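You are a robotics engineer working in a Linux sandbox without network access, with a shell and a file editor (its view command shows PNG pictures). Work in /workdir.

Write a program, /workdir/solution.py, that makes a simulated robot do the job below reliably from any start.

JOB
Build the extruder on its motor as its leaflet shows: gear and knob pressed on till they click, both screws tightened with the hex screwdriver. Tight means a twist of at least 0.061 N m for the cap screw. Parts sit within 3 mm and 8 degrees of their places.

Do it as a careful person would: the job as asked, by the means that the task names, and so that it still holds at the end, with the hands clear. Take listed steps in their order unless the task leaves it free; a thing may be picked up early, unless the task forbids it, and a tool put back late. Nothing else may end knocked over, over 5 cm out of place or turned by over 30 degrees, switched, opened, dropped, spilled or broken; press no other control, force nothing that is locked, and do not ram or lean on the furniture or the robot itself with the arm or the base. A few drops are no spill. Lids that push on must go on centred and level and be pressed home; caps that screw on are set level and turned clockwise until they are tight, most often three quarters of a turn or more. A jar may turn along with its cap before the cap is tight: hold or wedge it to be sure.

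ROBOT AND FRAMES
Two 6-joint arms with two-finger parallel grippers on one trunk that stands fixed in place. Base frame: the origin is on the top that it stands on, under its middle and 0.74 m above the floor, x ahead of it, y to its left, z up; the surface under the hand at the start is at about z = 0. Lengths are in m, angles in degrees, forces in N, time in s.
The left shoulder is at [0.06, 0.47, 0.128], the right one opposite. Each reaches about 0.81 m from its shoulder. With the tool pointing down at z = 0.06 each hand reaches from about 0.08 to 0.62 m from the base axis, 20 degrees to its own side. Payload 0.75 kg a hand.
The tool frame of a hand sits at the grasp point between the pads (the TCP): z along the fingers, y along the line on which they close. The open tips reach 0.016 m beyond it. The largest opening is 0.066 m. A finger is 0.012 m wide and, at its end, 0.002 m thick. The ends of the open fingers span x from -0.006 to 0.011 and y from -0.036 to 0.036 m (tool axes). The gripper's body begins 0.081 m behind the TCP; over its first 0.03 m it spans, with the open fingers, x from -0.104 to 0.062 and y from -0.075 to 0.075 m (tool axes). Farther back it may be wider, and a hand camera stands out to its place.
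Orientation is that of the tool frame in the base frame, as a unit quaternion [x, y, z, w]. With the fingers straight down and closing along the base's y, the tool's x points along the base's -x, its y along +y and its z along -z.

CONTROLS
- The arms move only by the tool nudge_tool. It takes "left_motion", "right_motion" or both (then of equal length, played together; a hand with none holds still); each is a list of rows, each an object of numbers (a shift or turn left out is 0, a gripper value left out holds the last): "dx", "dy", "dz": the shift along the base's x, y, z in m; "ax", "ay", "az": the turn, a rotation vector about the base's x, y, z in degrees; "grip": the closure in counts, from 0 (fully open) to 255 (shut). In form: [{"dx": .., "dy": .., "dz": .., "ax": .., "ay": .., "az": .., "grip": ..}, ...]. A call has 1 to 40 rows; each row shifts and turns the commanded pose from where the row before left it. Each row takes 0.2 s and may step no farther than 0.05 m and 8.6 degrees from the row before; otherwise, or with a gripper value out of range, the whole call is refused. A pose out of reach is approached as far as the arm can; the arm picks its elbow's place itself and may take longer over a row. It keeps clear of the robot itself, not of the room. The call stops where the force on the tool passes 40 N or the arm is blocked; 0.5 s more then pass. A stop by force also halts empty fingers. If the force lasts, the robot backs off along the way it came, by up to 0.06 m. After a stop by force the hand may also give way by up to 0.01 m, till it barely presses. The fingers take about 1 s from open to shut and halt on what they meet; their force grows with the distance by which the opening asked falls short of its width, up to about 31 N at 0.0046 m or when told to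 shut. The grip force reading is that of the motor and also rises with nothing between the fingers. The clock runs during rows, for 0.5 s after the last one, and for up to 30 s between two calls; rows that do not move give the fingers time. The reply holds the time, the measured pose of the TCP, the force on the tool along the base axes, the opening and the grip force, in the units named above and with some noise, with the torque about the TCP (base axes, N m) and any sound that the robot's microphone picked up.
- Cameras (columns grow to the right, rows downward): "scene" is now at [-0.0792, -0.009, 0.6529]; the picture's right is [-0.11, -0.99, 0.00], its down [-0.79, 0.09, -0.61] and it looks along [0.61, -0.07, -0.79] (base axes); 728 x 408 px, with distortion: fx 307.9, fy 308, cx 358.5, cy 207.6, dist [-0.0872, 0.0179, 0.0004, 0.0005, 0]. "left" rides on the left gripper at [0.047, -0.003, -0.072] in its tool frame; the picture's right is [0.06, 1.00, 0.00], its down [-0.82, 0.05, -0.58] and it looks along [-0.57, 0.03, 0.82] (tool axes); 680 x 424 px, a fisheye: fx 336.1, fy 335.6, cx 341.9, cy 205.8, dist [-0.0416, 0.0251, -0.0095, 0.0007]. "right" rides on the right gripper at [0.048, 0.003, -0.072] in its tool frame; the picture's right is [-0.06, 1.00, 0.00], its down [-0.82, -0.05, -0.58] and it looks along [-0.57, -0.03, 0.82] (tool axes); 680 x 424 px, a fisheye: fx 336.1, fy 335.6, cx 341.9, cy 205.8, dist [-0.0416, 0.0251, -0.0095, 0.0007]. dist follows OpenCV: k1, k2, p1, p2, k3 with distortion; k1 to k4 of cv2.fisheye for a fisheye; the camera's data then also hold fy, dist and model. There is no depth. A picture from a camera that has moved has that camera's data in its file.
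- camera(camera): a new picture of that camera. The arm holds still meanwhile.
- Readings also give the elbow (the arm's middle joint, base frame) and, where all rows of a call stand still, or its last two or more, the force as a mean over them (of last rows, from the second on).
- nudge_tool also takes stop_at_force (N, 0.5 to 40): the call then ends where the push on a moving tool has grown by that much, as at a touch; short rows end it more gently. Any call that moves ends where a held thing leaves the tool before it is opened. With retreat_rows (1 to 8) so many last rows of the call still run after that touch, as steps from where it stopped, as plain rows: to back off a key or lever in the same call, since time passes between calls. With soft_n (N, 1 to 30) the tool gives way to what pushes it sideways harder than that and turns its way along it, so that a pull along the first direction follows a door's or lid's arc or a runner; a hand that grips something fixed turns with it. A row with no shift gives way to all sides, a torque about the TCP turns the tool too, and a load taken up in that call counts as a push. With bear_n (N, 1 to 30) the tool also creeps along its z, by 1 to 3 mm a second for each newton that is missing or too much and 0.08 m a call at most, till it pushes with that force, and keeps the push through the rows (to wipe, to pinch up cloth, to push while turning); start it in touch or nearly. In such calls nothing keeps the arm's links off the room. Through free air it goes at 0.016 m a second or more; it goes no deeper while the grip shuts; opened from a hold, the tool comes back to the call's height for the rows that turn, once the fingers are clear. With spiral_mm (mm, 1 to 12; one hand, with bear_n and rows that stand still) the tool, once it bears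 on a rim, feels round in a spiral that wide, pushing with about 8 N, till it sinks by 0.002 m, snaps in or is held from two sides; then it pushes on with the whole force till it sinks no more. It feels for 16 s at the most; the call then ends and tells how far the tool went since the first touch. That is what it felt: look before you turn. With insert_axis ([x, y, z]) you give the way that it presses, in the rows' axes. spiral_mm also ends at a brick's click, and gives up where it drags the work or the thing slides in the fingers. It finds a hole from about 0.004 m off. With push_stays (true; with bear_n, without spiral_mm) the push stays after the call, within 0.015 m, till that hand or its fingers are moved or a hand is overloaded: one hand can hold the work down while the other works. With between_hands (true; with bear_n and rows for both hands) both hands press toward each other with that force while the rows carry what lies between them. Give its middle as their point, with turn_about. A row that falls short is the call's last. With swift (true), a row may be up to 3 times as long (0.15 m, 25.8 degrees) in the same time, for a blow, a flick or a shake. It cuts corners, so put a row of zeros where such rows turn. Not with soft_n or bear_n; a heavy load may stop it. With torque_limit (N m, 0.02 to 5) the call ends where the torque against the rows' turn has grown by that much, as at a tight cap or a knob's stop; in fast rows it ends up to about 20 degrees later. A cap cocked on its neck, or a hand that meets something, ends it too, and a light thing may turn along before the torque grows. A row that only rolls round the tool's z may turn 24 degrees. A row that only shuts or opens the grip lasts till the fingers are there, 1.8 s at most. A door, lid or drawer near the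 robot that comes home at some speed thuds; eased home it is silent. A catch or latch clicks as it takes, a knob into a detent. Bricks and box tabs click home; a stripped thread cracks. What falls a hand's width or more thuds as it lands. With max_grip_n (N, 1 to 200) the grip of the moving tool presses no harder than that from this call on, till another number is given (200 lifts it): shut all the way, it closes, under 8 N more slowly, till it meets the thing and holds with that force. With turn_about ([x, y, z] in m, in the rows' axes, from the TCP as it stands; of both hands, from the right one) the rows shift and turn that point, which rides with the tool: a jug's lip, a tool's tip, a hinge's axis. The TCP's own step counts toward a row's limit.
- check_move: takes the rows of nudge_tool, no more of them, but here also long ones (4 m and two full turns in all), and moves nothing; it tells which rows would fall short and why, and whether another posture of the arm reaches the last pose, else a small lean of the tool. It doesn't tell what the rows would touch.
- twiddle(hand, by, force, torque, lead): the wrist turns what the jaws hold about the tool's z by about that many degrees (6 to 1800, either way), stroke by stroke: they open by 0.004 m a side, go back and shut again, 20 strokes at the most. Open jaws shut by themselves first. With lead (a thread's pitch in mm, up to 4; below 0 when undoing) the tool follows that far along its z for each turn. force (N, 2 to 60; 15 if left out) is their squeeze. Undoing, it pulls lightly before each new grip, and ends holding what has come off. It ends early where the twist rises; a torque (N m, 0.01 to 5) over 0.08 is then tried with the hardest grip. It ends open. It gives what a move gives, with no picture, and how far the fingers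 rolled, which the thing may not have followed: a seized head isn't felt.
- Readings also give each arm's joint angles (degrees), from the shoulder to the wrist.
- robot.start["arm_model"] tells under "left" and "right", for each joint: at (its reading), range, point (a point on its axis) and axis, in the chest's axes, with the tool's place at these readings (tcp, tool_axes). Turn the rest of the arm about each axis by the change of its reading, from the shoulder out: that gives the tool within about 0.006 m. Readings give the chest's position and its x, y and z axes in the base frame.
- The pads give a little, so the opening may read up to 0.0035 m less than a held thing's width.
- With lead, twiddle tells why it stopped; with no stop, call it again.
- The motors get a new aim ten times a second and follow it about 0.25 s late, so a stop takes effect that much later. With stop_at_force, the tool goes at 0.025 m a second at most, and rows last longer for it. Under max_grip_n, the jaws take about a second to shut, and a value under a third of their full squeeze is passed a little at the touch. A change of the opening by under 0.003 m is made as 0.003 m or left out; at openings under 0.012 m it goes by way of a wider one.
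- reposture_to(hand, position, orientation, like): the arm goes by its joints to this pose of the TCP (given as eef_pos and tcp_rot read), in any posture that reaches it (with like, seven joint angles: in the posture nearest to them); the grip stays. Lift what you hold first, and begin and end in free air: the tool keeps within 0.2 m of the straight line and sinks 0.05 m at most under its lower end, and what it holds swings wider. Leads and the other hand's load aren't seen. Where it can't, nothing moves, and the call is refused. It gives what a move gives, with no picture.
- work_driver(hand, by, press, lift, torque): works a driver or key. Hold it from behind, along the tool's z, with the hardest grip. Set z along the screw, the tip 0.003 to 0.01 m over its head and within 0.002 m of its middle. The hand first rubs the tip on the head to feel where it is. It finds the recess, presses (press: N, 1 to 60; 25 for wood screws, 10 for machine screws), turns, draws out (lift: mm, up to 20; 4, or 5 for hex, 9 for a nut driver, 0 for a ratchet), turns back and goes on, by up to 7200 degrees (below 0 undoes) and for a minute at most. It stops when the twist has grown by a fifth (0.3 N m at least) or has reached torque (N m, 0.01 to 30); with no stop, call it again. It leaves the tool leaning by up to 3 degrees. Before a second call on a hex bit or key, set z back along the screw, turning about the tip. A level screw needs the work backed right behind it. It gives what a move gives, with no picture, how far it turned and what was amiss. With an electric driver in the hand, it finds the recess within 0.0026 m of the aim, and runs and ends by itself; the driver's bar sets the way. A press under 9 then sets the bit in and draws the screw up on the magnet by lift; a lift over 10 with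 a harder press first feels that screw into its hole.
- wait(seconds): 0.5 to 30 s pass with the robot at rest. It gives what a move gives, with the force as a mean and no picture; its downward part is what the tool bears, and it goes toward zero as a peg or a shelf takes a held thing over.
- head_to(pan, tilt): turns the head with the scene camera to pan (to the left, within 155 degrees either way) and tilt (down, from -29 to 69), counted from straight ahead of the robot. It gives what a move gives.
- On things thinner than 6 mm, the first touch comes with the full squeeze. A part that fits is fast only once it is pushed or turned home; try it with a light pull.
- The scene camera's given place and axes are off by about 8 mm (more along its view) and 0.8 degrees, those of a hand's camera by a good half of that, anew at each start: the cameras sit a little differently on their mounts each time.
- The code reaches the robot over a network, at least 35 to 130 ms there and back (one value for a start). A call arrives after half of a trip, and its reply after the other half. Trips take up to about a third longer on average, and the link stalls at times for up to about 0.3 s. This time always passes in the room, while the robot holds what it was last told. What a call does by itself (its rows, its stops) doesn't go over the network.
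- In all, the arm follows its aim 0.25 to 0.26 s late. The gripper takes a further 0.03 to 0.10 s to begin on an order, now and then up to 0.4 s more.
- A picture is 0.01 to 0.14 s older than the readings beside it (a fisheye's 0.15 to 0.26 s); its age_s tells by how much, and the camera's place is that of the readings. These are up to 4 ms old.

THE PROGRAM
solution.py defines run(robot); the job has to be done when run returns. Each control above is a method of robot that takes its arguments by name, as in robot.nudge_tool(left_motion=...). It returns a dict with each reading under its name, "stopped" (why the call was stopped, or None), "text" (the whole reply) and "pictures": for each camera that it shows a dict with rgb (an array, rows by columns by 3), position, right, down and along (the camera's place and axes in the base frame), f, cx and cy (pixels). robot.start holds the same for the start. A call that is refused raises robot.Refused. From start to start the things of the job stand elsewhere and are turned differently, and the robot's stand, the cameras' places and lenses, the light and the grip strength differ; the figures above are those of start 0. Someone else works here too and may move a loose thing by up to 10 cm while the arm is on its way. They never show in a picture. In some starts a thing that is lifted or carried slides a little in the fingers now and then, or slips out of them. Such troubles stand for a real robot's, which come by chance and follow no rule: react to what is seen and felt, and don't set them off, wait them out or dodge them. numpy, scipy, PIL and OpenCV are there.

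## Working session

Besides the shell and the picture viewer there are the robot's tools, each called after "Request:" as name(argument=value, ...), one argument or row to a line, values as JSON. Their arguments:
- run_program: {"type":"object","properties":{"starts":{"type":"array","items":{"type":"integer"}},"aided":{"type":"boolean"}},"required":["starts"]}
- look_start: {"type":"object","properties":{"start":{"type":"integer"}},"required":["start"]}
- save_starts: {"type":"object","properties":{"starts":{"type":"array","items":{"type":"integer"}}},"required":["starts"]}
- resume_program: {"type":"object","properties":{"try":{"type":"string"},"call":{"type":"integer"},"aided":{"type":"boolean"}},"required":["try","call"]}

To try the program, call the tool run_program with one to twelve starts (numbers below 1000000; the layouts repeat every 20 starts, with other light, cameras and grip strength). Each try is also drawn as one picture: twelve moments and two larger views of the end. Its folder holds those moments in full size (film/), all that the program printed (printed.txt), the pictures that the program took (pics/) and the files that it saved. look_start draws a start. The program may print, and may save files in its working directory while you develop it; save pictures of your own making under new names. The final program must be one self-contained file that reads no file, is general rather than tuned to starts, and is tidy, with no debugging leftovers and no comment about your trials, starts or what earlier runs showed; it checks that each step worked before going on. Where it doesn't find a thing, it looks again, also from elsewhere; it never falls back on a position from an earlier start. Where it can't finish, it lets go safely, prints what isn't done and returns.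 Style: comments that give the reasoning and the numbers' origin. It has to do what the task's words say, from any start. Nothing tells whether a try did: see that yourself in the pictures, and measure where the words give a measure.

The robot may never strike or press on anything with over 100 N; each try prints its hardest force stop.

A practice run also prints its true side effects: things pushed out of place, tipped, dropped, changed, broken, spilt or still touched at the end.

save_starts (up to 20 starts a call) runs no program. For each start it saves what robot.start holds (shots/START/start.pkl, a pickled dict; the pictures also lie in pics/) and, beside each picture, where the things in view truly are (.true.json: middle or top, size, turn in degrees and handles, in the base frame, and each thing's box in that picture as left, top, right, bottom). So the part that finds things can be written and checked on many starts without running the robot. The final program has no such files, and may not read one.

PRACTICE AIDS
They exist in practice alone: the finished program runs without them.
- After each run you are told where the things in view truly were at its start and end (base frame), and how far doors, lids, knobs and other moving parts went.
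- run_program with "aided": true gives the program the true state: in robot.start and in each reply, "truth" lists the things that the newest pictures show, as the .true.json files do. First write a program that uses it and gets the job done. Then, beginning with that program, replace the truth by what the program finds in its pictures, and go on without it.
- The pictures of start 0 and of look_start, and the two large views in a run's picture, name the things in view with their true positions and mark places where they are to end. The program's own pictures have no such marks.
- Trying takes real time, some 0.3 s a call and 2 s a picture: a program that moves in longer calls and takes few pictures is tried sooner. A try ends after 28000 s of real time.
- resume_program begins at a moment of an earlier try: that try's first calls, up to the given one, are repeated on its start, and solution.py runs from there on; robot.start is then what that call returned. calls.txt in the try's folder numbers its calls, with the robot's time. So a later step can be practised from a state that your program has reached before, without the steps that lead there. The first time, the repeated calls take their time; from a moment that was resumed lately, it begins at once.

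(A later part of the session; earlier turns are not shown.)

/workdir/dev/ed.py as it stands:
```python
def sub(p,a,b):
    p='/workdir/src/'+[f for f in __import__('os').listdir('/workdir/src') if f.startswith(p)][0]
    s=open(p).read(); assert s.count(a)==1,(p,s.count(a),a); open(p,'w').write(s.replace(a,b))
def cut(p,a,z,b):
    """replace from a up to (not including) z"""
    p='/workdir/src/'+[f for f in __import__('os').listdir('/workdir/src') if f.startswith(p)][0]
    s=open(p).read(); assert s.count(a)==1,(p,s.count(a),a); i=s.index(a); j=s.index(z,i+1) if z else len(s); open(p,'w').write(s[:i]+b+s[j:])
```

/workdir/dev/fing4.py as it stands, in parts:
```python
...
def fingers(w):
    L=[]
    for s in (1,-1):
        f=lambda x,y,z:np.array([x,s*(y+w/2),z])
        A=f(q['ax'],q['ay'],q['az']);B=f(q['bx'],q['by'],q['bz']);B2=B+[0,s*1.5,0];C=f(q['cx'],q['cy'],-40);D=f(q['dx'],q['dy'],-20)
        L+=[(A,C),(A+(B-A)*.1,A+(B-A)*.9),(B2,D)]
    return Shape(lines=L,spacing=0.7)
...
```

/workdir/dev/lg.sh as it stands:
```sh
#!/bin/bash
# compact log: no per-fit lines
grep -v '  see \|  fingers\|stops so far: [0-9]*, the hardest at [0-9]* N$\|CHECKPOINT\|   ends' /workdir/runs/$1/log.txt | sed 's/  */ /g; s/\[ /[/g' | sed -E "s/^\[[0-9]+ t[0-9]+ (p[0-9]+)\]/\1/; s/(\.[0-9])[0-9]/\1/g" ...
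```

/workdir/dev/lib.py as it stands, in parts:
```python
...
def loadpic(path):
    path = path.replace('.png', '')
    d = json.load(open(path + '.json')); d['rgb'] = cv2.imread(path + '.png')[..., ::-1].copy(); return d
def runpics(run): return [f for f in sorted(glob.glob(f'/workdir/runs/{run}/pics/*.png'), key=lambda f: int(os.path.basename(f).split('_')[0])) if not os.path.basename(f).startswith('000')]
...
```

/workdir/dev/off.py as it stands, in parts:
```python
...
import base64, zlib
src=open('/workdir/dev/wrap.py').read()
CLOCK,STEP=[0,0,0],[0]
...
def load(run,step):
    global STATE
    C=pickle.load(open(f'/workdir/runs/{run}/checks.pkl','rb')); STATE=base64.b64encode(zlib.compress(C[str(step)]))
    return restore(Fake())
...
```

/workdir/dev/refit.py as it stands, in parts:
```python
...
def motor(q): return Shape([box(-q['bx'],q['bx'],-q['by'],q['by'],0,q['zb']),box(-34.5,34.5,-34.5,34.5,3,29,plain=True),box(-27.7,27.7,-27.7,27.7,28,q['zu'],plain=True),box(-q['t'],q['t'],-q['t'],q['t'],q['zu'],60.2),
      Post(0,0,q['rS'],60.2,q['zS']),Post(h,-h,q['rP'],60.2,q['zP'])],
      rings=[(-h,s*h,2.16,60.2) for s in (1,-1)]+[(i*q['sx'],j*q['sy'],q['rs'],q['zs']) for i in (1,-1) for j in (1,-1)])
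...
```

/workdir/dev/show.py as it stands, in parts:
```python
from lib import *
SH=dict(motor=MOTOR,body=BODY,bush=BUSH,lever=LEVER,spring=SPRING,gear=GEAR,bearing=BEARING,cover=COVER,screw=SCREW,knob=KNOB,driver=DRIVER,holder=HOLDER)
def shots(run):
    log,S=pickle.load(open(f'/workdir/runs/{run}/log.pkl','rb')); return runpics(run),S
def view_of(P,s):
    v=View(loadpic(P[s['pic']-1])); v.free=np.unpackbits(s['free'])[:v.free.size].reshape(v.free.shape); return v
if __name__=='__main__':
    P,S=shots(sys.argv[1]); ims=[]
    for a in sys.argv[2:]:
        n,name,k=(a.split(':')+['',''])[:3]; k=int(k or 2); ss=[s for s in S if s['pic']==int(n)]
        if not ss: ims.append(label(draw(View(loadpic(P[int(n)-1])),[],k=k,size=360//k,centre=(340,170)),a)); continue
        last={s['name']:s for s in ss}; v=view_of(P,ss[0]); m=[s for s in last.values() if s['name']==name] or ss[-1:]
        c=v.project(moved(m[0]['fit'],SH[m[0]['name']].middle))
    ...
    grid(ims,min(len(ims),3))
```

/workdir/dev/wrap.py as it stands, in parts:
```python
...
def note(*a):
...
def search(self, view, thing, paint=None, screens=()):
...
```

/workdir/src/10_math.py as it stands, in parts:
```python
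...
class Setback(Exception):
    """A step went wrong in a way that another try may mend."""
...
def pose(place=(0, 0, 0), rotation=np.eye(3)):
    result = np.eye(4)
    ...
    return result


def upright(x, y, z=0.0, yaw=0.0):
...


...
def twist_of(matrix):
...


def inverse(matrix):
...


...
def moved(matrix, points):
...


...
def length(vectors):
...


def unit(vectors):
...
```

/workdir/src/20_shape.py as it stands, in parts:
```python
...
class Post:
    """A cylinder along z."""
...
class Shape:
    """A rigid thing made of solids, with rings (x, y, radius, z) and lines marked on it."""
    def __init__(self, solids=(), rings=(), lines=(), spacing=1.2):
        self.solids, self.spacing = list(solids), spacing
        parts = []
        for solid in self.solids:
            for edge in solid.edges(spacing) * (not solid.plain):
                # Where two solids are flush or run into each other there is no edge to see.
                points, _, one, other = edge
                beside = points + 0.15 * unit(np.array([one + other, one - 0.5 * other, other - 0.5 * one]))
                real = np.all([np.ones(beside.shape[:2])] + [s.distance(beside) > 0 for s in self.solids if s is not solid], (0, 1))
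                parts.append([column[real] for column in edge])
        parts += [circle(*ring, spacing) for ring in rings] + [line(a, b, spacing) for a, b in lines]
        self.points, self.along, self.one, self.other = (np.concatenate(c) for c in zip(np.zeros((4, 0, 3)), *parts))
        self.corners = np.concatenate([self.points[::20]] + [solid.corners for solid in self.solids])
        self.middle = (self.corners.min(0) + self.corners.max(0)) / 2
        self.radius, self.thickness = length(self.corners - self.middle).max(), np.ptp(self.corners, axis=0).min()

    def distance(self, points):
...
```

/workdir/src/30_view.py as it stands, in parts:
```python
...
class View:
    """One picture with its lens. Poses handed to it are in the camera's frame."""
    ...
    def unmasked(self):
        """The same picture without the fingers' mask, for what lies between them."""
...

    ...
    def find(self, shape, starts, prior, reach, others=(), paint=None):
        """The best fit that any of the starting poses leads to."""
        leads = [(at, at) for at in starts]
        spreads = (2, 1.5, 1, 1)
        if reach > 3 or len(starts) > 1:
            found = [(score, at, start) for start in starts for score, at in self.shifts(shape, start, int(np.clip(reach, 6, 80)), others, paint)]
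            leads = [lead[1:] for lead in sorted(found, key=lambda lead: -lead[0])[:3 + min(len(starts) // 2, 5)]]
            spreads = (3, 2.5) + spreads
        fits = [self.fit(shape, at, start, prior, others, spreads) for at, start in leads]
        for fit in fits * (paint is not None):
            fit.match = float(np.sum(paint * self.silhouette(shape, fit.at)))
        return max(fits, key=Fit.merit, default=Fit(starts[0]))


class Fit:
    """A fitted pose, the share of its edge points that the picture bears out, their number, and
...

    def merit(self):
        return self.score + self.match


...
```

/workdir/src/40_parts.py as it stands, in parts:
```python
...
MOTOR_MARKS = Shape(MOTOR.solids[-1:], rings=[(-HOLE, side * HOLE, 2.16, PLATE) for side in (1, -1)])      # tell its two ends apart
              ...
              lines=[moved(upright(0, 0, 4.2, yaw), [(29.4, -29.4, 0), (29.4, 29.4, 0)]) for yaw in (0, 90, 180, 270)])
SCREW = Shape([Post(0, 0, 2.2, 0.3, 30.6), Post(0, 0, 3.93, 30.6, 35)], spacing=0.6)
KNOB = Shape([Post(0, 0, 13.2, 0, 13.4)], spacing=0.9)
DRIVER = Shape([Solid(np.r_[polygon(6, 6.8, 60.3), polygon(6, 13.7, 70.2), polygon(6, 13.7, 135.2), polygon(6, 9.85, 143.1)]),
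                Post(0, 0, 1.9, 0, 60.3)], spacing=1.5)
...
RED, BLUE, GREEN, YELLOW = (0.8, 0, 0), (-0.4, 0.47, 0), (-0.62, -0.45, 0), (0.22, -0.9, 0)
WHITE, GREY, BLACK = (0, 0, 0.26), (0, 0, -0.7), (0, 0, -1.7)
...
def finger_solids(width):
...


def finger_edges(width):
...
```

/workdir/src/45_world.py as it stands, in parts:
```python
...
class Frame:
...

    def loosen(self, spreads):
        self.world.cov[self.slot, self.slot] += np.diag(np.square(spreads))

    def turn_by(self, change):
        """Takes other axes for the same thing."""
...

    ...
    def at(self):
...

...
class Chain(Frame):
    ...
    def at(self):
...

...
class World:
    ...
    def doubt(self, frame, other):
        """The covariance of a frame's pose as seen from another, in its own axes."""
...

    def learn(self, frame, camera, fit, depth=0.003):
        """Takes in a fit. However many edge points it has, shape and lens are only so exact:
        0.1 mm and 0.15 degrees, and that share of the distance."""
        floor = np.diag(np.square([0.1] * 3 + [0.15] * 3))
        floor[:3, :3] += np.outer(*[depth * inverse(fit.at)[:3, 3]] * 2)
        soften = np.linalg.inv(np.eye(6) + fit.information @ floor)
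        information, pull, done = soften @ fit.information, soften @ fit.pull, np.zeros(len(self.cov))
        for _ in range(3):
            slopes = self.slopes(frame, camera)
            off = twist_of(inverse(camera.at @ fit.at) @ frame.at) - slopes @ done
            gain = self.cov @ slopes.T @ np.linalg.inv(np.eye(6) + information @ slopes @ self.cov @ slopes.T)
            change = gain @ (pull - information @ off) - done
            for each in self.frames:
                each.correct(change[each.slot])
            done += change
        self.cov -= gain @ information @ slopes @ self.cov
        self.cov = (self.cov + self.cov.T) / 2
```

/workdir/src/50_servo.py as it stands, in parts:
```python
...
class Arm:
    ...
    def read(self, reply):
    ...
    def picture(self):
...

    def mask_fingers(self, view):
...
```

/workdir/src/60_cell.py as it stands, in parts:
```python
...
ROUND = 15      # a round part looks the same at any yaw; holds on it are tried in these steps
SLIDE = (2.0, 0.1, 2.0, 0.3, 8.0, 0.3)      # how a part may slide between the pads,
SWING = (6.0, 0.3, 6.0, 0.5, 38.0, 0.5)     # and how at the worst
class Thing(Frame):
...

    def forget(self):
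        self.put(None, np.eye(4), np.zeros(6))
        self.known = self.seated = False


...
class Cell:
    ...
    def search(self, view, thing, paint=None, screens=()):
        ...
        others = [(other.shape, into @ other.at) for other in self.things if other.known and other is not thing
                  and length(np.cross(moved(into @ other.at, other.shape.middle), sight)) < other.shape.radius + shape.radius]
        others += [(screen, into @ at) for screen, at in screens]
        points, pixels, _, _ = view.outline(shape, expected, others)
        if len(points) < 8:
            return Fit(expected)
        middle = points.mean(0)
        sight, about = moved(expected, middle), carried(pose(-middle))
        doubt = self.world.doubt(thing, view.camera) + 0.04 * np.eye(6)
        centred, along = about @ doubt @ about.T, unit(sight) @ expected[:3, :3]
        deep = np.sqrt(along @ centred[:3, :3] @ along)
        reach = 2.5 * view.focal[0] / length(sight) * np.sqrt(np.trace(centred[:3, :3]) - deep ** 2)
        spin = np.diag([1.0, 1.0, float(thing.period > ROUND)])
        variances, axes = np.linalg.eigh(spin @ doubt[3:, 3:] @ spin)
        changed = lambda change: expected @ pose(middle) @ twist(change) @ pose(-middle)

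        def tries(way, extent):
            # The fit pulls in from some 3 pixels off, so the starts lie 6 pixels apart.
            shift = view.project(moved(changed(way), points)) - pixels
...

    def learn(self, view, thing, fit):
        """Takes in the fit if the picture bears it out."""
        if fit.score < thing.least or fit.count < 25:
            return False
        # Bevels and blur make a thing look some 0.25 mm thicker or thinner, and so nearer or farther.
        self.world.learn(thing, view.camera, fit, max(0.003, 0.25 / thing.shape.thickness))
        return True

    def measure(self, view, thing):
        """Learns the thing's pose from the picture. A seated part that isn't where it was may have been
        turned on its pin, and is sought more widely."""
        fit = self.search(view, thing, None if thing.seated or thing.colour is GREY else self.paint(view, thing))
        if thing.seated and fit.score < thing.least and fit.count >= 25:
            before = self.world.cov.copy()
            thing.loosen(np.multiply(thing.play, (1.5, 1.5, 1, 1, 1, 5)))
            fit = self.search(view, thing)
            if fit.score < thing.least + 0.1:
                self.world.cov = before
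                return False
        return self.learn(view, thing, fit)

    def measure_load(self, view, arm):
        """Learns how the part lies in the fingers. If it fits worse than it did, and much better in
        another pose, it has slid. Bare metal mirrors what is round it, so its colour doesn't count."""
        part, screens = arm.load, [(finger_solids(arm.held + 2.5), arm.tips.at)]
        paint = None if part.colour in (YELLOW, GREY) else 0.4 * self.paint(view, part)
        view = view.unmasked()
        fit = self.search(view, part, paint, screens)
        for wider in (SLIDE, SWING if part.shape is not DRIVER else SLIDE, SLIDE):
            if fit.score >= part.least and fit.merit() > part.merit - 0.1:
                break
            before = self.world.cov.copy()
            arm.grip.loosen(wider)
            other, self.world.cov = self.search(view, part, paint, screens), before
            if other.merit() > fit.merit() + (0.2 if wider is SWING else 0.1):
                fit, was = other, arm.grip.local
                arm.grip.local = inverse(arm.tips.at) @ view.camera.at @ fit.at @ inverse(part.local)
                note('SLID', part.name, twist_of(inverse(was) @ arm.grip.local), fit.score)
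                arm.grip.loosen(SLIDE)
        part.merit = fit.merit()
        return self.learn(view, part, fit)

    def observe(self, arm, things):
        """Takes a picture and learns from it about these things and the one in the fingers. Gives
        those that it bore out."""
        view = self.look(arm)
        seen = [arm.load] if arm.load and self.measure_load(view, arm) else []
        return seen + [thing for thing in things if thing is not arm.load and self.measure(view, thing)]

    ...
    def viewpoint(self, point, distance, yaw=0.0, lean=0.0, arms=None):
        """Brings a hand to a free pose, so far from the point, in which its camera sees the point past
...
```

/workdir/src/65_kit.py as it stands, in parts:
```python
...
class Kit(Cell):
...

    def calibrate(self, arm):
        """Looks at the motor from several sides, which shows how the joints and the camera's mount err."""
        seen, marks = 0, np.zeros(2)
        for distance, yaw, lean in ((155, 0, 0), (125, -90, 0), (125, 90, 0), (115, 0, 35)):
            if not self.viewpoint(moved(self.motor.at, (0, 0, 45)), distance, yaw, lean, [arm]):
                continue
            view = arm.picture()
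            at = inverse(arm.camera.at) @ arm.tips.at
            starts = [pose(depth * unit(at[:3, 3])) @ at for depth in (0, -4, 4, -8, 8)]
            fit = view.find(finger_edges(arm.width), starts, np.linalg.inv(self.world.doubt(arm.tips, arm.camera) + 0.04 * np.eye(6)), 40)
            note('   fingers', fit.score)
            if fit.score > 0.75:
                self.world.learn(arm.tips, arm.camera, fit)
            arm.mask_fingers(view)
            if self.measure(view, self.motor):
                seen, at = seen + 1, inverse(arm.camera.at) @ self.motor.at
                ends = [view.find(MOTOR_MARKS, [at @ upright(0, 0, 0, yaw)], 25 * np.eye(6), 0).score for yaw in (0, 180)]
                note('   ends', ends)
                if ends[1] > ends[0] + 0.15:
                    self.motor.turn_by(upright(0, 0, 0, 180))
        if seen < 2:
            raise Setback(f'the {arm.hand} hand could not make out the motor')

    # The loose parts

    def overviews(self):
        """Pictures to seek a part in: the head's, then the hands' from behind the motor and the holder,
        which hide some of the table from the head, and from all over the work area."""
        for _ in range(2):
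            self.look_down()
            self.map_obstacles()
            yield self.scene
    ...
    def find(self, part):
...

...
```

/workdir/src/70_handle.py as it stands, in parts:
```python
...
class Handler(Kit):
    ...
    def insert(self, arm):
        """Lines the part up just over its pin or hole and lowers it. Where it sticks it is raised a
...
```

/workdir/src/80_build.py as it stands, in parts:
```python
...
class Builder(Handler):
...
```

```bash
cd /workdir; cp -r src dev/src_033; cat > /tmp/e1.py <<'EOF'
import sys; sys.path.insert(0,'/workdir/dev')
from ed import *
sub('30',"""        return max(fits, key=Fit.merit, default=Fit(starts[0]))""","""        return max(fits, key=lambda fit: fit.merit(fits), default=Fit(starts[0]))""")
sub('30',"""    def merit(self):
        return self.score + self.match
""","""    def merit(self, rivals=()):
        \"\"\"Few edge points fit by chance more easily than many. So where a rival pose shows more of
        them, the missing ones count at what chance gives, a score of 0.15.\"\"\"
        return 0.15 + (self.score - 0.15) * self.count / max(fit.count + 1e-9 for fit in (self, *rivals)) + self.match
""")
sub('20',"""        self.radius, self.thickness = length(self.corners - self.middle).max(), np.ptp(self.corners, axis=0).min()
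""","""        self.radius = length(self.corners - self.middle).max()
        # Bevels and blur make a thing look some 0.25 mm thicker or thinner, and so nearer or farther by this share.
        self.blur = max(0.003, 0.25 / max(np.ptp(self.corners, axis=0).min(), 1.0))
""")
sub('45',"""    def loosen(self, spreads):
        self.world.cov[self.slot, self.slot] += np.diag(np.square(spreads))
""","""    def loosen(self, spreads, *ways):
        \"\"\"Adds these standard deviations, and one along each of the ways, which mix the unknowns.\"\"\"
        rows = np.vstack([np.diag(spreads), *ways])
        self.world.cov[self.slot, self.slot] += rows.T @ rows
""")
sub('45',"""    def learn(self, frame, camera, fit, depth=0.003):""","""    def learn(self, frame, camera, fit, depth=0.003, weight=1.0):""")
sub('45',"""        soften = np.linalg.inv(np.eye(6) + fit.information @ floor)
""","""        soften = weight * np.linalg.inv(np.eye(6) + weight * fit.information @ floor)
""")
sub('60',"""        doubt = self.world.doubt(thing, view.camera) + 0.04 * np.eye(6)
""","""        doubt = self.world.doubt(thing, view.camera) + 0.04 * np.eye(6)
        doubt[:3, :3] += np.outer(*[shape.blur * inverse(expected)[:3, 3]] * 2)
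""")
cut('60',"    def learn(self, view, thing, fit):","    def measure(self, view, thing):","""    def learn(self, view, thing, fit, weight=1.0):
        \"\"\"Takes in the fit if the picture bears it out.\"\"\"
        if fit.score < thing.least or fit.count < 25:
            return False
        self.world.learn(thing, view.camera, fit, thing.shape.blur, weight)
        return True

""")
cut('60',"    def measure_load(self, view, arm):","    def observe(self, arm, things):","""    def measure_load(self, view, arm):
        \"\"\"Learns how the part lies in the fingers. If it fits worse than it did, and much better in
        another pose, it has slid, most likely downwards. Bare metal mirrors what is round it, and
        white lies in the hand's shadow, so those colours don't count.\"\"\"
        part, screens = arm.load, [(finger_solids(arm.held + 2.5), arm.tips.at)]
        paint = None if part.colour in (YELLOW, GREY, WHITE) else 0.4 * self.paint(view, part)
        view, down = view.unmasked(), np.r_[2.5 * arm.grip.at[2, :3] * (1, 0, 1), 0, 0, 0]
        fit = self.search(view, part, paint, screens)
        for wider, margin in [(SLIDE, 0.1), (SWING, 0.2)][:1 + (part.shape is not DRIVER)]:
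            if fit.score >= part.least and fit.merit() > part.merit - 0.1:
                break
            before = self.world.cov.copy()
            arm.grip.loosen(wider, down)
            other = self.search(view, part, paint, screens)
            if other.score >= part.least and other.merit([fit]) > fit.merit([other]) + margin:
                note('SLID', part.name, twist_of(inverse(part.at) @ view.camera.at @ other.at), fit.score, other.score)
                fit = other
            else:
                self.world.cov = before
        part.merit = fit.merit()
        # Seen from one place only, its edge points err much alike, and count as no more than 12.
        return self.learn(view, part, fit, 12 / max(fit.count, 12))

""")
sub('60',"SLIDE = (2.0, 0.1, 2.0, 0.3, 8.0, 0.3) ","SLIDE = (0.8, 0.1, 0.8, 0.3, 7.0, 0.3) ")
sub('40',"SCREW = Shape([Post(0, 0, 2.2, 0.3, 30.6), Post(0, 0, 3.93, 30.6, 35)], spacing=0.6)","SCREW = Shape([Post(0, 0, 2.26, 0.3, 30.6), Post(0, 0, 4.05, 30.6, 35)], spacing=0.6)")
sub('65',"for depth in (0, -4, 4, -8, 8)]","for depth in range(-18, 19, 3)]")
sub('65',"+ 0.04 * np.eye(6)), 40)","+ 0.04 * np.eye(6)), 70)")
EOF
python3 /tmp/e1.py; cd dev; python3 held.py screw 033_start23:4 033_start31:4 033_start34:4 033_start37:4 033_start21:3 2>&1 | cut -c1-140
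```

```text
033_start23
  p107 True merit 0.98 grip [-0.01  0.01 -4.51 -0.   -0.04  0.  ] 0.9s
  p108 True merit 1.09 grip [-0.1   0.01 -4.54  0.01 -0.45 -0.  ] 0.2s
  p109 True merit 1.10 grip [-0.06  0.01 -4.54 -0.   -0.43 -0.  ] 0.2s
033_start23
  p116 True merit 1.05 grip [-0.29  0.1  -4.55 -0.4  -0.42  0.28] 1.0s
  p117 True merit 1.07 grip [-0.32  0.09 -4.58 -0.58 -0.58  0.42] 0.2s
  p118 True merit 1.05 grip [-0.16  0.05 -4.54 -0.57 -0.46  0.41] 0.2s
    SLID screw [-3.33  3.78  0.68  5.46  4.73 -0.01] 0.52 0.67
  p120 True merit 1.00 grip [ 0.08 -0.09 -4.51 -0.22  6.89  0.11] 0.6s
033_start31
  p97 True merit 0.67 grip [-0.37 -0.05 -4.59  0.27 -0.22  0.  ] 1.0s
  p98 True merit 1.03 grip [-0.21 -0.1  -4.59  0.79 -0.04  0.  ] 0.2s
  p99 True merit 0.89 grip [-0.23 -0.08 -4.62  0.89 -0.13  0.  ] 1.2s
033_start31
  p106 True merit 1.03 grip [-0.2   0.   -4.58 -0.06 -0.04  0.04] 1.2s
  p107 True merit 1.03 grip [-0.47 -0.   -4.64 -0.06 -0.58  0.04] 0.2s
  p108 True merit 1.05 grip [-0.54 -0.01 -4.69 -0.05 -0.77  0.04] 0.2s
  p109 True merit 1.01 grip [-0.47 -0.05 -4.76  0.1  -0.41 -0.07] 0.2s
033_start34
  p95 True merit 0.91 grip [-0.37 -0.05 -4.62  0.14 -0.46  0.  ] 0.8s
  p96 True merit 1.07 grip [-0.41 -0.03 -4.65  0.07 -0.89  0.  ] 0.2s
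  p97 True merit 1.02 grip [-0.33 -0.03 -4.65  0.07 -0.39  0.  ] 0.2s
033_start34
  p104 True merit 0.95 grip [ 0.06  0.02 -4.51 -0.08  0.05  0.06] 1.0s
  p105 True merit 1.08 grip [ 0.06  0.02 -4.54 -0.15  0.03  0.11] 0.3s
  p106 True merit 1.05 grip [ 0.02  0.02 -4.58 -0.22 -0.13  0.16] 0.2s
  p107 True merit 1.06 grip [ 0.    0.01 -4.61 -0.2  -0.16  0.15] 0.3s
033_start37
  p92 True merit 0.78 grip [-0.1  -0.01 -4.54 -0.    0.08  0.  ] 1.0s
  p93 True merit 1.02 grip [-0.14 -0.02 -4.54  0.1  -0.35  0.  ] 0.2s
  p94 True merit 0.97 grip [-0.04 -0.02 -4.52  0.16  0.02  0.  ] 0.2s
033_start37
  p101 True merit 0.81 grip [ 0.09  0.06 -4.5  -0.24 -0.1   0.18] 1.2s
  p102 True merit 1.10 grip [ 0.06  0.06 -4.52 -0.39 -0.31  0.29] 0.2s
  p103 True merit 1.10 grip [ 0.25  0.06 -4.53 -0.46  0.1   0.33] 0.2s
  p104 True merit 1.04 grip [ 0.21  0.01 -4.6  -0.34  0.32  0.24] 0.3s
033_start21
  p103 True merit 0.81 grip [ 0.26 -0.09 -4.46  0.29  0.42  0.  ] 1.0s
  p104 True merit 1.05 grip [ 0.29 -0.08 -4.46  0.3   0.2   0.  ] 0.2s
  p105 True merit 1.00 grip [ 0.37 -0.07 -4.46  0.3   0.69  0.  ] 0.2s
033_start21
  p112 True merit 0.84 grip [ 0.1  -0.03 -4.51 -0.01  0.05  0.  ] 1.1s
  p113 True merit 1.02 grip [ 0.08 -0.04 -4.54 -0.04 -0.14  0.02] 0.2s
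  p114 True merit 1.03 grip [ 0.52 -0.03 -4.6  -0.    0.96  0.  ] 0.3s
```

```bash
cd /workdir/dev; (python3 held.py cover 033_start44:4 033_start21:4 033_start30:4;  python3 held.py bush 033_start44:4 033_start27:3; python3 held.py spring 033_start23:7 033_start20:4; python3 held.py lever 033_start30:4 033_start34:5) 2>&1 | cut -c1-110 | sed 's/  */ /g'
```

```text
033_start44
 p147 True merit 0.57 grip [ 0.04 -0.02 -4.07 0.02 0.38 -0.08] 3.5s
 SLID cover [-4.66 0.03 1.06 0.26 4.21 0.08] 0.40 0.62
 p148 True merit 0.62 grip [ 3.76 -0.02 -4.27 -0.01 4.53 -0.07] 0.6s
 p149 True merit 0.63 grip [ 3.79 -0.01 -4.35 -0.04 4.55 -0.1 ] 0.2s
 p150 True merit 0.62 grip [ 3.77 -0.01 -4.4 -0.05 4.57 -0.09] 0.2s
033_start21
 p93 True merit 0.74 grip [-0.29 -0.02 -4.15 -0.08 -0.49 0.33] 2.7s
 p94 True merit 0.62 grip [-0.44 -0.03 -4.24 -0.09 -0.38 0.36] 4.1s
 p95 True merit 0.63 grip [-0.5 -0.03 -4.26 -0.11 -0.27 0.39] 0.2s
033_start44
 p27 True merit 0.51 grip [-0.34 0.04 -6.14 0.03 0.02 0.01] 0.3s
 p28 True merit 0.67 grip [-0.27 0.01 -6.19 0.02 -0.04 0.01] 0.1s
 p29 True merit 0.68 grip [-0.23 -0. -6.32 0.01 -0.22 0. ] 0.1s
 p30 True merit 0.64 grip [-0.12 -0.01 -6.41 0. -0.37 0. ] 0.1s
033_start44
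 p85 True merit 0.58 grip [-0.07 -0.01 -6.02 0. -0.27 -0. ] 0.4s
 p86 True merit 0.72 grip [ 0.01 -0.02 -5.91 0.01 -0.59 0. ] 0.1s
033_start44
 p92 True merit 0.64 grip [-0.16 -0.02 -6.07 -0.02 -0.33 0. ] 0.3s
 p93 True merit 0.61 grip [-0.17 -0.02 -6.11 0.01 -0.53 0. ] 0.1s
 p94 True merit 0.60 grip [-0.14 -0.01 -6.14 0.04 -0.65 0. ] 0.1s
033_start27
 SLID bush [ 2.79 -1. -1.35 0.25 -0.27 -0.01] 0.47 0.57
 p36 True merit 0.57 grip [-0.21 -0.92 -5.26 0.36 0.58 0. ] 0.3s
 p37 True merit 0.57 grip [-0.32 -1.13 -5.35 0.43 0.46 0.01] 0.1s
033_start27
 SLID bush [ 3.26 0.35 -0.86 -0.11 -0.47 0.13] 0.20 0.75
 p47 True merit 0.75 grip [-0.13 -1.12 -5.84 0.71 0.6 -0.12] 0.3s
 p48 True merit 0.75 grip [-0.17 -1.27 -5.65 0.74 0.29 -0.14] 0.1s
 p49 True merit 0.69 grip [-0.17 -1.35 -5.63 0.7 0.24 -0.15] 0.1s
033_start23
 p44 True merit 0.71 grip [-1.14 0.03 -2.34 0. 0.47 -0.02] 0.3s
 p45 True merit 0.68 grip [-1.32 0.08 -2.29 0. 0.7 -0.02] 0.2s
 p46 True merit 0.64 grip [-1.46 0.1 -2.2 0. 1.09 0.02] 0.2s
 p47 True merit 0.64 grip [-1.58 0.12 -2.12 0. 1.26 0.06] 0.2s
 p48 True merit 0.63 grip [-1.67 0.13 -1.99 0. 1.4 0.08] 0.2s
 p49 True merit 0.64 grip [-1.82 0.15 -1.9 0. 1.84 0.11] 0.1s
 p50 True merit 0.65 grip [-1.95 0.16 -1.79 0. 2.54 0.11] 0.2s
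033_start20
 p44 True merit 0.64 grip [-0.26 0.03 -2.08 0. 0.1 0.02] 0.4s
 p45 True merit 0.66 grip [-0.23 0.05 -2.08 0. 0.27 0.05] 0.1s
 p46 True merit 0.64 grip [-0.19 0.06 -2.04 0. 0.46 0.06] 0.2s
 p47 True merit 0.59 grip [-0.15 0.05 -1.88 0. 0.8 0.08] 0.2s
033_start30
 p41 True merit 0.89 grip [ 0.05 0.01 -2.6 -0.02 -0. 0.14] 11.7s
 p42 True merit 0.83 grip [-1.19 -0.04 -2.49 0.1 -2.03 0.01] 0.3s
 p43 True merit 0.92 grip [-1.62 -0.03 -2.42 0.24 -3.56 -0.25] 0.3s
 p44 True merit 0.93 grip [-1.73 -0.02 -2.34 0.33 -4.38 -0.4 ] 0.3s
033_start34
 p36 True merit 0.83 grip [-0.72 -0.06 -2.79 0.12 -0.1 0.83] 7.6s
 p37 True merit 0.84 grip [-0.82 -0.04 -2.83 0.2 -0.11 1.15] 0.5s
 SLID lever [-0.01 -0.74 0.68 -1.94 -0.39 -4.83] 0.26 0.65
 p38 True merit 0.85 grip [-1.25 -0.54 -2.51 0.98 2.67 4.08] 3.7s
 p39 True merit 0.86 grip [-0.88 -0.46 -3.13 1.17 3.18 4.95] 0.5s
 p40 True merit 0.87 grip [-0.89 -0.38 -3.02 1.32 3.23 5.41] 0.5s
```

```bash
cd /workdir/dev; python3 held.py spring 033_start23:6 >/dev/null; ./lg.sh 033_start23 130 | sed -n '/STEP 5/,/STEP 6/p' | head -42
```

```text
p38 STEP 5 put in the spring
p40 lead spring (0, 0, 0) 0.5 0.9
p40 lead gear (0, 0, 0) 0.3 0.7
p40 PLAN spring left 3.3 best put 3.2 lean 0.0
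p41 settled 3 [-0.3 0.0 -1.1 ]
p43 took spring [-0.2 0.5 0.2 0.0 0.1 0.2] width 9.6
p44 SLID spring [-2.1 0.1 0.1 -0.0 11.5 -0.5] 0.7
p44 held [-2.1 0.1 -1.8 -0.0 11.4 -0.7] 9.6
p45 SLID spring [-2.1 0.3 2.5 -0.0 -10.6 0.2] 0.6
p45 SETBACK put in the spring the spring has turned in the fingers
p46 settled 1 [-0.0 0.6 -0.9]
p47 grip [-3.7 0.6 1.0 -0.1 1.0 -0.1] doubt [0.6 0.1 1.0 0.6 0.4 0.2]
p47 settled 4 [0.0 -0.0 -0.4]
p47 lower 4.9 lag 3.2 push 4.9
p47 lowered [0.4 -0.9 7.4 -0.2 -0.1 -0.0]
p48 grip [-3.7 0.6 1.0 -0.1 1.1 -0.1] doubt [0.6 0.1 0.9 0.7 0.6 0.2]
p48 settled 1 [0.4 -0.1 0.3]
p48 lower 4.7 lag 2.2 push 6.1
p48 lowered [1.1 -1.2 7.1 -0.2 -0.3 0.1 ]
p49 grip [-3.7 0.6 0.9 -0.1 2.5 -0.0] doubt [0.5 0.1 0.9 0.7 0.6 0.2]
p49 settled 4 [-0.2 0.4 -0.2]
p49 lower 4.7 lag 2.9 push 6.0
p49 lowered [1.6 -1.1 7.1 -0.3 -0.4 -0.0]
p50 grip [-3.7 0.6 0.9 -0.1 3.6 -0.0] doubt [0.5 0.1 0.8 0.7 0.6 0.2]
p50 settled 2 [0.1 -0.3 0.0]
p50 lower 4.5 lag 2.4 push 6.0
p50 lowered [0.4 -1.7 6.8 -0.0 -0.1 -0.1]
p51 grip [-3.8 0.6 0.8 -0.1 4.7 -0.0] doubt [0.5 0.1 0.8 0.7 0.7 0.2]
p51 settled 2 [0.0 0.3 0.1]
p51 lower 4.4 lag 2.2 push 6.7
p51 lowered [0.8 -1.4 6.8 0.0 -0.0 -0.0]
p52 grip [-3.8 0.6 0.7 -0.1 5.5 0.0] doubt [0.5 0.1 0.7 0.7 0.6 0.2]
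p52 settled 1 [-0.0 0.5 -0.6 ]
p52 lower 4.8 lag 3.3 push 7.0
p52 lowered [0.8 0.1 7.4 0.0 -0.1 -0.1]
p53 grip [-3.8 0.6 0.6 -0.1 6.1 0.0] doubt [0.5 0.1 0.7 0.7 0.6 0.2]
p53 settled 5 [-0.3 0.2 0.1 ]
p53 lower 5.1 lag 2.9 push 5.0
p53 lowered [0.6 -2.5 7.3 -0.1 -0.2 -0.2 ]
p54 grip [-3.8 0.6 0.6 -0.1 6.2 0.0] doubt [0.5 0.1 0.7 0.7 0.6 0.2]
p54 settled 1 [0.2 0.0 0.3]
p54 lower 4.3 lag 1.9 push 5.1
```

View /workdir/dev/a.png

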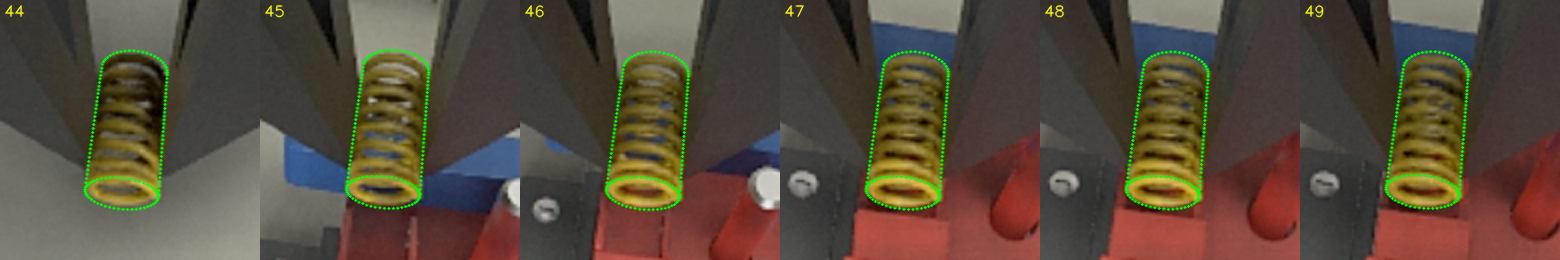

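```bash
cd /workdir; cat > /tmp/e1.py <<'EOF'
import sys; sys.path.insert(0,'/workdir/dev')
from ed import *
sub('20',"""        self.radius = length(self.corners - self.middle).max()
""","""        self.radius, self.size = length(self.corners - self.middle).max(), np.sort(np.ptp(self.corners, axis=0))
""")
sub('20',"max(np.ptp(self.corners, axis=0).min(), 1.0))","max(self.size[0], 1.0))")
cut('60',"    def learn(self, view, thing, fit, weight=1.0):","    def measure(self, view, thing):","""    def learn(self, view, thing, fit):
        \"\"\"Takes in the fit if the picture bears it out.\"\"\"
        if thing.shown_by(fit):
            self.world.learn(thing, view.camera, fit, thing.shape.blur)
        return thing.shown_by(fit)

""")
sub('60',"""    def forget(self):""","""    def shown_by(self, fit):
        return fit.score >= self.least and fit.count >= 25

    def forget(self):""")
sub('60',"if other.score >= part.least and other.merit([fit])","if part.shown_by(other) and other.merit([fit])")
sub('60',"            if fit.score >= part.least and fit.merit() > part.merit - 0.1:","            if part.shown_by(fit) and fit.merit() > part.merit - 0.1:")
sub('60',"""        # Seen from one place only, its edge points err much alike, and count as no more than 12.
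        return self.learn(view, part, fit, 12 / max(fit.count, 12))
""","""        if part.shown_by(fit):
            # It looks the same in every picture, so its errors don't average out: its edge points
            # count as 12, and its apparent width as good to 0.75 mm only.
            self.world.learn(part, view.camera, fit, 0.75 / part.shape.size[1], 12 / fit.count)
        return part.shown_by(fit)
""")
EOF
python3 /tmp/e1.py; cd dev; (python3 held.py spring 033_start23:7; python3 held.py cover 033_start44:3;python3 held.py driver 033_start20:5 033_start21:3 ) 2>&1 | cut -c1-110 | sed 's/  */ /g'; ./lg.sh 033_start23 130 | sed -n '/STEP 5/,/STEP 6/p' | tail -32 | grep -v 'settled\|lower '
```

```text
033_start23
 p44 True merit 0.71 grip [-1.03 0.03 -2.42 0. 0.29 -0.02] 0.3s
 p45 True merit 0.68 grip [-1.15 0.08 -2.49 0. 0.39 -0.02] 0.1s
 p46 True merit 0.63 grip [-1.21 0.1 -2.51 0. 0.69 0.02] 0.1s
 p47 True merit 0.64 grip [-1.27 0.11 -2.52 0. 0.85 0.07] 0.1s
 p48 True merit 0.63 grip [-1.29 0.12 -2.51 0. 0.97 0.09] 0.1s
 p49 True merit 0.64 grip [-1.36 0.13 -2.53 0. 1.39 0.12] 0.1s
 p50 True merit 0.65 grip [-1.43 0.13 -2.53 0. 2.11 0.13] 0.1s
033_start44
 p147 True merit 0.57 grip [ 0.05 -0.02 -4.12 0.03 0.41 -0.07] 3.4s
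 SLID cover [-4.63 0.02 0.98 0.28 4.18 0.08] 0.40 0.62
 p148 True merit 0.62 grip [ 3.78 -0.02 -4.35 -0. 4.53 -0.07] 0.7s
 p149 True merit 0.63 grip [ 3.8 -0.01 -4.43 -0.03 4.55 -0.09] 0.2s
033_start20
 p101 False merit 0.29 grip [ 0. 0. -12. 0. 0. 0.] 1.3s
 p102 False merit 0.33 grip [ 0. 0. -12. 0. 0. 0.] 2.0s
 p103 True merit 0.44 grip [ 0.92 -0.05 -11.88 -0.64 -5.09 -0.21] 0.6s
 p104 True merit 0.52 grip [ 1.3 0.02 -11.66 -0.41 -6.12 -0.13] 0.5s
 SLID driver [-9.86 -7.89 -3.91 -5.67 7.1 0.11] 0.40 0.55
 p105 True merit 0.55 grip [ 0.97 0.07 -11.05 0.38 2.65 -0.06] 1.6s
033_start20
 p113 True merit 0.51 grip [ 0.02 0.07 -12.01 0.99 -0.06 0.12] 3.1s
 p114 True merit 0.54 grip [ 0.03 0.06 -12.03 1.16 -0.03 0.16] 0.5s
 p115 True merit 0.57 grip [ 0.13 0.03 -12.04 0.79 -1.42 0.22] 0.4s
 SLID driver [ 1.69 4. 1.87 3.07 -1.61 0.23] 0.37 0.59
 p116 True merit 0.59 grip [ 0.4 -0.01 -12.25 -0.17 -4.6 0.13] 1.9s
 p117 True merit 0.56 grip [ 0.6 -0.01 -12.29 -0.53 -3.98 0.08] 0.4s
033_start20
 p124 True merit 0.50 grip [ -0.1 0.09 -12.05 0.82 -0.27 0.08] 2.9s
 p125 True merit 0.54 grip [ -0.04 0.1 -12.06 0.92 -0.1 0.1 ] 0.6s
 p126 True merit 0.57 grip [ 0.25 0.1 -12.04 0.47 -1.11 0.1 ] 0.5s
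 p127 True merit 0.54 grip [ 0.58 0.07 -12.03 0.1 -2.51 0.06] 0.5s
 p128 True merit 0.54 grip [ 0.69 0.04 -12.07 -0.1 -2.85 0.04] 0.4s
033_start20
 p135 True merit 0.55 grip [ 0.08 0.06 -11.99 0.06 -0.34 0.09] 3.3s
 p136 True merit 0.56 grip [ 0.21 0.07 -11.97 0.1 -0.1 0.12] 0.6s
 p137 True merit 0.56 grip [ 0.29 0.04 -11.98 -0.03 -1.42 0.12] 0.5s
 p138 True merit 0.55 grip [ 0.28 0.06 -12.04 0.11 -0.21 0.16] 0.5s
 p139 True merit 0.56 grip [ 0.23 0.07 -12.12 0.19 -0.06 0.19] 0.5s
033_start20
 p157 True merit 0.57 grip [ 0.05 0.06 -12. -0.21 -0.27 0.06] 3.3s
 p158 True merit 0.58 grip [ -0. 0.06 -12.03 -0.17 -0.52 0.09] 0.5s
 p159 True merit 0.53 grip [ 0.24 0.03 -11.99 -0.27 -1.09 0.13] 0.4s
 p160 True merit 0.57 grip [ 0.69 0.03 -11.93 -0.48 -3.13 0.04] 0.5s
 p161 True merit 0.57 grip [ 0.56 0.01 -12.01 -0.56 -4.12 -0. ] 0.4s
033_start20
 p168 True merit 0.54 grip [ -0.09 0.08 -12.04 0.33 -0.1 0.05] 1.4s
 p169 True merit 0.56 grip [ -0.19 0.09 -12.09 0.38 -0.47 0.09] 0.5s
 p170 True merit 0.58 grip [ -0.15 0.05 -12.11 0.24 -1.43 0.12] 0.4s
 p171 True merit 0.59 grip [ -0.24 0.05 -12.19 0.31 -1.31 0.16] 0.5s
 p172 True merit 0.57 grip [ -0.31 0.02 -12.29 0.09 -1.79 0.18] 0.5s
033_start21
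 p121 True merit 0.58 grip [ -0.02 0.04 -12.02 0.2 0.16 0.13] 1.9s
 p122 True merit 0.62 grip [ -0.06 0.04 -12.05 0.22 0.09 0.2 ] 0.6s
 p123 True merit 0.64 grip [ 0.09 0.05 -12.04 -0.05 -1.16 0.21] 0.5s
p55 grip [-3.9 0.6 0.5 -0.1 7.5 0.1] doubt [0.5 0.1 0.6 0.7 0.6 0.2]
p55 lowered [-0.1 -1.4 7. 0.0 -0.0 0.0]
p56 grip [-3.9 0.6 0.3 -0.1 9.6 0.1] doubt [0.5 0.1 0.6 0.7 0.6 0.2]
p56 lowered [0.8 -1.3 7.3 -0.2 -0.1 -0.1 ]
p56 SETBACK put in the spring the spring does not go in
p58 grip [-4.1 0.5 0.2 -0.1 11.8 0.1 ] doubt [0.5 0.2 0.6 0.7 0.5 0.3]
p58 lowered [-0.2 2.2 7.5 0.3 0.2 0.0]
p59 grip [-4.1 0.5 0.1 -0.1 12.6 0.1 ] doubt [0.5 0.2 0.6 0.7 0.8 0.4]
p59 lowered [-0.7 1.0 7.3 0.1 0.1 0.1]
p60 grip [-4.1 0.6 0.1 -0.1 12.4 0.1] doubt [0.5 0.2 0.5 0.7 0.9 0.4]
p60 lowered [0.0 1.7 6.6 0.1 0.1 -0.2]
p61 grip [-4.2 0.6 0.0 -0.1 12.6 0.1] doubt [0.5 0.2 0.5 0.8 0.9 0.4]
p61 lowered [-1.3 1.0 6.7 -0.0 0.1 -0.3]
p62 grip [-4.2 0.6 0.0 -0.1 12.2 0.1] doubt [0.5 0.2 0.5 0.8 0.8 0.4]
p62 lowered [-0.9 1.6 4.9 0.4 0.4 0. ]
p63 placed spring [0.2 -0.4 1.1 0. 0.0 -0.1] True
p63 STEP 6 straighten the lever
```

```bash
cd /workdir; cat > /tmp/e1.py <<'EOF'
import sys; sys.path.insert(0,'/workdir/dev')
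from ed import *
cut('65',"    def calibrate(self, arm):","    # The loose parts","""    def measure_fingers(self, arm, view):
        \"\"\"Learns where the fingertips are from the camera. Their straight edges fit nearly as well
        some way too near or too far, so many distances are tried and the score must be high.\"\"\"
        at = inverse(arm.camera.at) @ arm.tips.at
        starts = [pose(depth * unit(at[:3, 3])) @ at for depth in range(-18, 19, 3)]
        fit = view.find(finger_edges(arm.width), starts, np.linalg.inv(self.world.doubt(arm.tips, arm.camera) + 0.04 * np.eye(6)), 70)
        note('   fingers', fit.score, twist_of(inverse(at) @ fit.at))
        if fit.score > 0.83:
            self.world.learn(arm.tips, arm.camera, fit)
        return fit.score > 0.83

    def calibrate(self, arm):
        \"\"\"Looks at the motor from several sides, which shows how the joints and the camera's mount err.\"\"\"
        fingers = seen = 0
        for distance, yaw, lean in ((155, 0, 0), (125, -90, 0), (125, 90, 0), (115, 0, 35)):
            if not self.viewpoint(moved(self.motor.at, (0, 0, 45)), distance, yaw, lean, [arm]):
                continue
            view = arm.picture()
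            fingers += self.measure_fingers(arm, view)
            arm.mask_fingers(view)
            if self.measure(view, self.motor):
                seen, at = seen + 1, inverse(arm.camera.at) @ self.motor.at
                ends = [view.find(MOTOR_MARKS, [at @ upright(0, 0, 0, yaw)], 25 * np.eye(6), 0).score for yaw in (0, 180)]
                note('   ends', ends)
                if ends[1] > ends[0] + 0.15:
                    self.motor.turn_by(upright(0, 0, 0, 180))
        if seen < 2 or not fingers:
            raise Setback(f'the {arm.hand} hand could not make out the motor and its own fingers')

""")
EOF
python3 /tmp/e1.py; cd dev; cat > f5.py <<'EOF'
from show import *
class R: pass
for run in sorted(glob.glob('/workdir/runs/033*')):
    P=runpics(os.path.basename(run)); r=R(); r.start=pickle.load(open('../shots/0/start.pkl','rb'))
    out=[]
    for hand in ('left','right'):
        r.start['pictures'][hand]=loadpic(f'{run}/pics/000_{hand}.png') if os.path.exists(f'{run}/pics/000_{hand}.png') else r.start['pictures'][hand]
    b=Builder(r)
    log=pickle.load(open(run+'/log.pkl','rb'))[0]; cams=[l for l in log if l[0]=='camera']
    for p,l in list(zip(P,cams))[1:9]:
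        hand=l[1]['camera']
        if hand=='scene': continue
        arm=b.arms[hand=='left']; v=View(loadpic(p),arm.camera)
        if not getattr(arm,'done',0):
            arm.read(l[2]); arm.camera.local=inverse(arm.chain.at)@v.told; arm.done=1
        arm.width=66; msg=[]; note=lambda *a: msg.append(a)
        b.measure_fingers(arm,v); a=msg[0]; out.append(f'{hand[0]}{a[1]:.2f}({a[2][2]:+.1f})')
    print(run[-2:],' '.join(out))
EOF
python3 f5.py
```

```text
Traceback (most recent call last):
  File "/workdir/dev/f5.py", line 15, in <module>
    arm.read(l[2]); arm.camera.local=inverse(arm.chain.at)@v.told; arm.done=1
    ~~~~~~~~^^^^^^
  File "/workdir/src/50_servo.py", line 31, in read
    self.joints = joints_for(self.hand, pose(1000 * np.array(told['eef_pos']), Rotation.from_quat(told['tcp_rot']).as_matrix()))
                                                             ~~~~^^^^^^^^^^^
KeyError: 'eef_pos'
```

```bash
cd /workdir/dev; sed -i 's/cams=\[l for l in log if l\[0\]==.camera.\]/cams=[(l[0],l[1],log[i-1][2]) for i,l in enumerate(log) if l[0]=="camera"]/' f5.py; python3 f5.py
```

```text
Traceback (most recent call last):
  File "/workdir/dev/f5.py", line 17, in <module>
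    b.measure_fingers(arm,v); a=msg[0]; out.append(f'{hand[0]}{a[1]:.2f}({a[2][2]:+.1f})')
                                ~~~^^^
IndexError: list index out of range
```

```bash
cd /workdir/dev; sed -i 's/msg=\[\]; note=lambda/msg=[]; sys.modules["lib"].note=lambda/' f5.py; python3 f5.py
```

```text
20 l0.93(+1.0) l0.91(+0.1) l0.97(+0.0) l0.94(-0.0) r0.95(+11.6) r0.93(+0.1) r0.96(-0.0) r0.92(-0.0)
21 l0.97(+4.5) l0.93(+0.0) l0.93(+0.0) l0.96(+0.0) r0.96(+1.4) r0.97(+0.0) r0.97(+0.0) r0.95(-0.0)
22 l0.94(+6.3) l0.94(+0.1) l0.95(+0.0) l0.95(+0.0) r0.93(+6.6) r0.95(+0.0) r0.95(+0.0) r0.93(-0.0)
23 l0.96(+4.1) l0.97(+0.0) l0.96(+0.1) l0.96(+0.0) r0.95(+2.0) r0.95(+0.0) r0.93(+0.0) r0.95(-0.0)
25 l0.92(-7.1) l0.95(-0.0) l0.97(-0.0) l0.95(-0.0) r0.92(+5.1) r0.95(+0.0) r0.96(+0.0) r0.95(-0.0)
27 l0.95(+3.0) l0.92(+0.1) l0.95(+0.0) l0.97(-0.0) r0.95(+12.5) r0.94(+0.1) r0.96(-0.0) r0.95(-0.0)
29 l0.96(-7.5) l0.96(-0.0) l0.95(+0.0) l0.94(-0.0) r0.95(+0.8) r0.95(-0.0) r0.91(-0.0) r0.95(+0.0)
30 l0.96(+0.6) l0.91(+0.0) l0.94(+0.0) l0.96(-0.0) r0.96(+2.4) r0.94(+0.0) r0.96(+0.0) r0.95(-0.0)
31 l0.94(-5.9) l0.93(-0.0) l0.94(+0.0) l0.95(-0.0) r0.95(-4.6) r0.97(-0.0) r0.91(+0.0) r0.92(-0.0)
34 l0.95(-3.6) l0.92(-0.0) l0.92(-0.0) l0.94(-0.0) r0.95(+6.9) r0.92(+0.1) r0.97(-0.0) r0.95(-0.0)
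37 l0.95(-3.5) l0.87(+0.0) l0.94(+0.0) l0.92(-0.0) r0.97(-3.3) r0.94(+0.0) r0.95(-0.0) r0.96(-0.0)
44 l0.95(+2.2) l0.92(+0.0) l0.97(+0.0) l0.94(-0.0) r0.95(+7.4) r0.91(+0.1) r0.96(-0.0) r0.91(-0.0)
```

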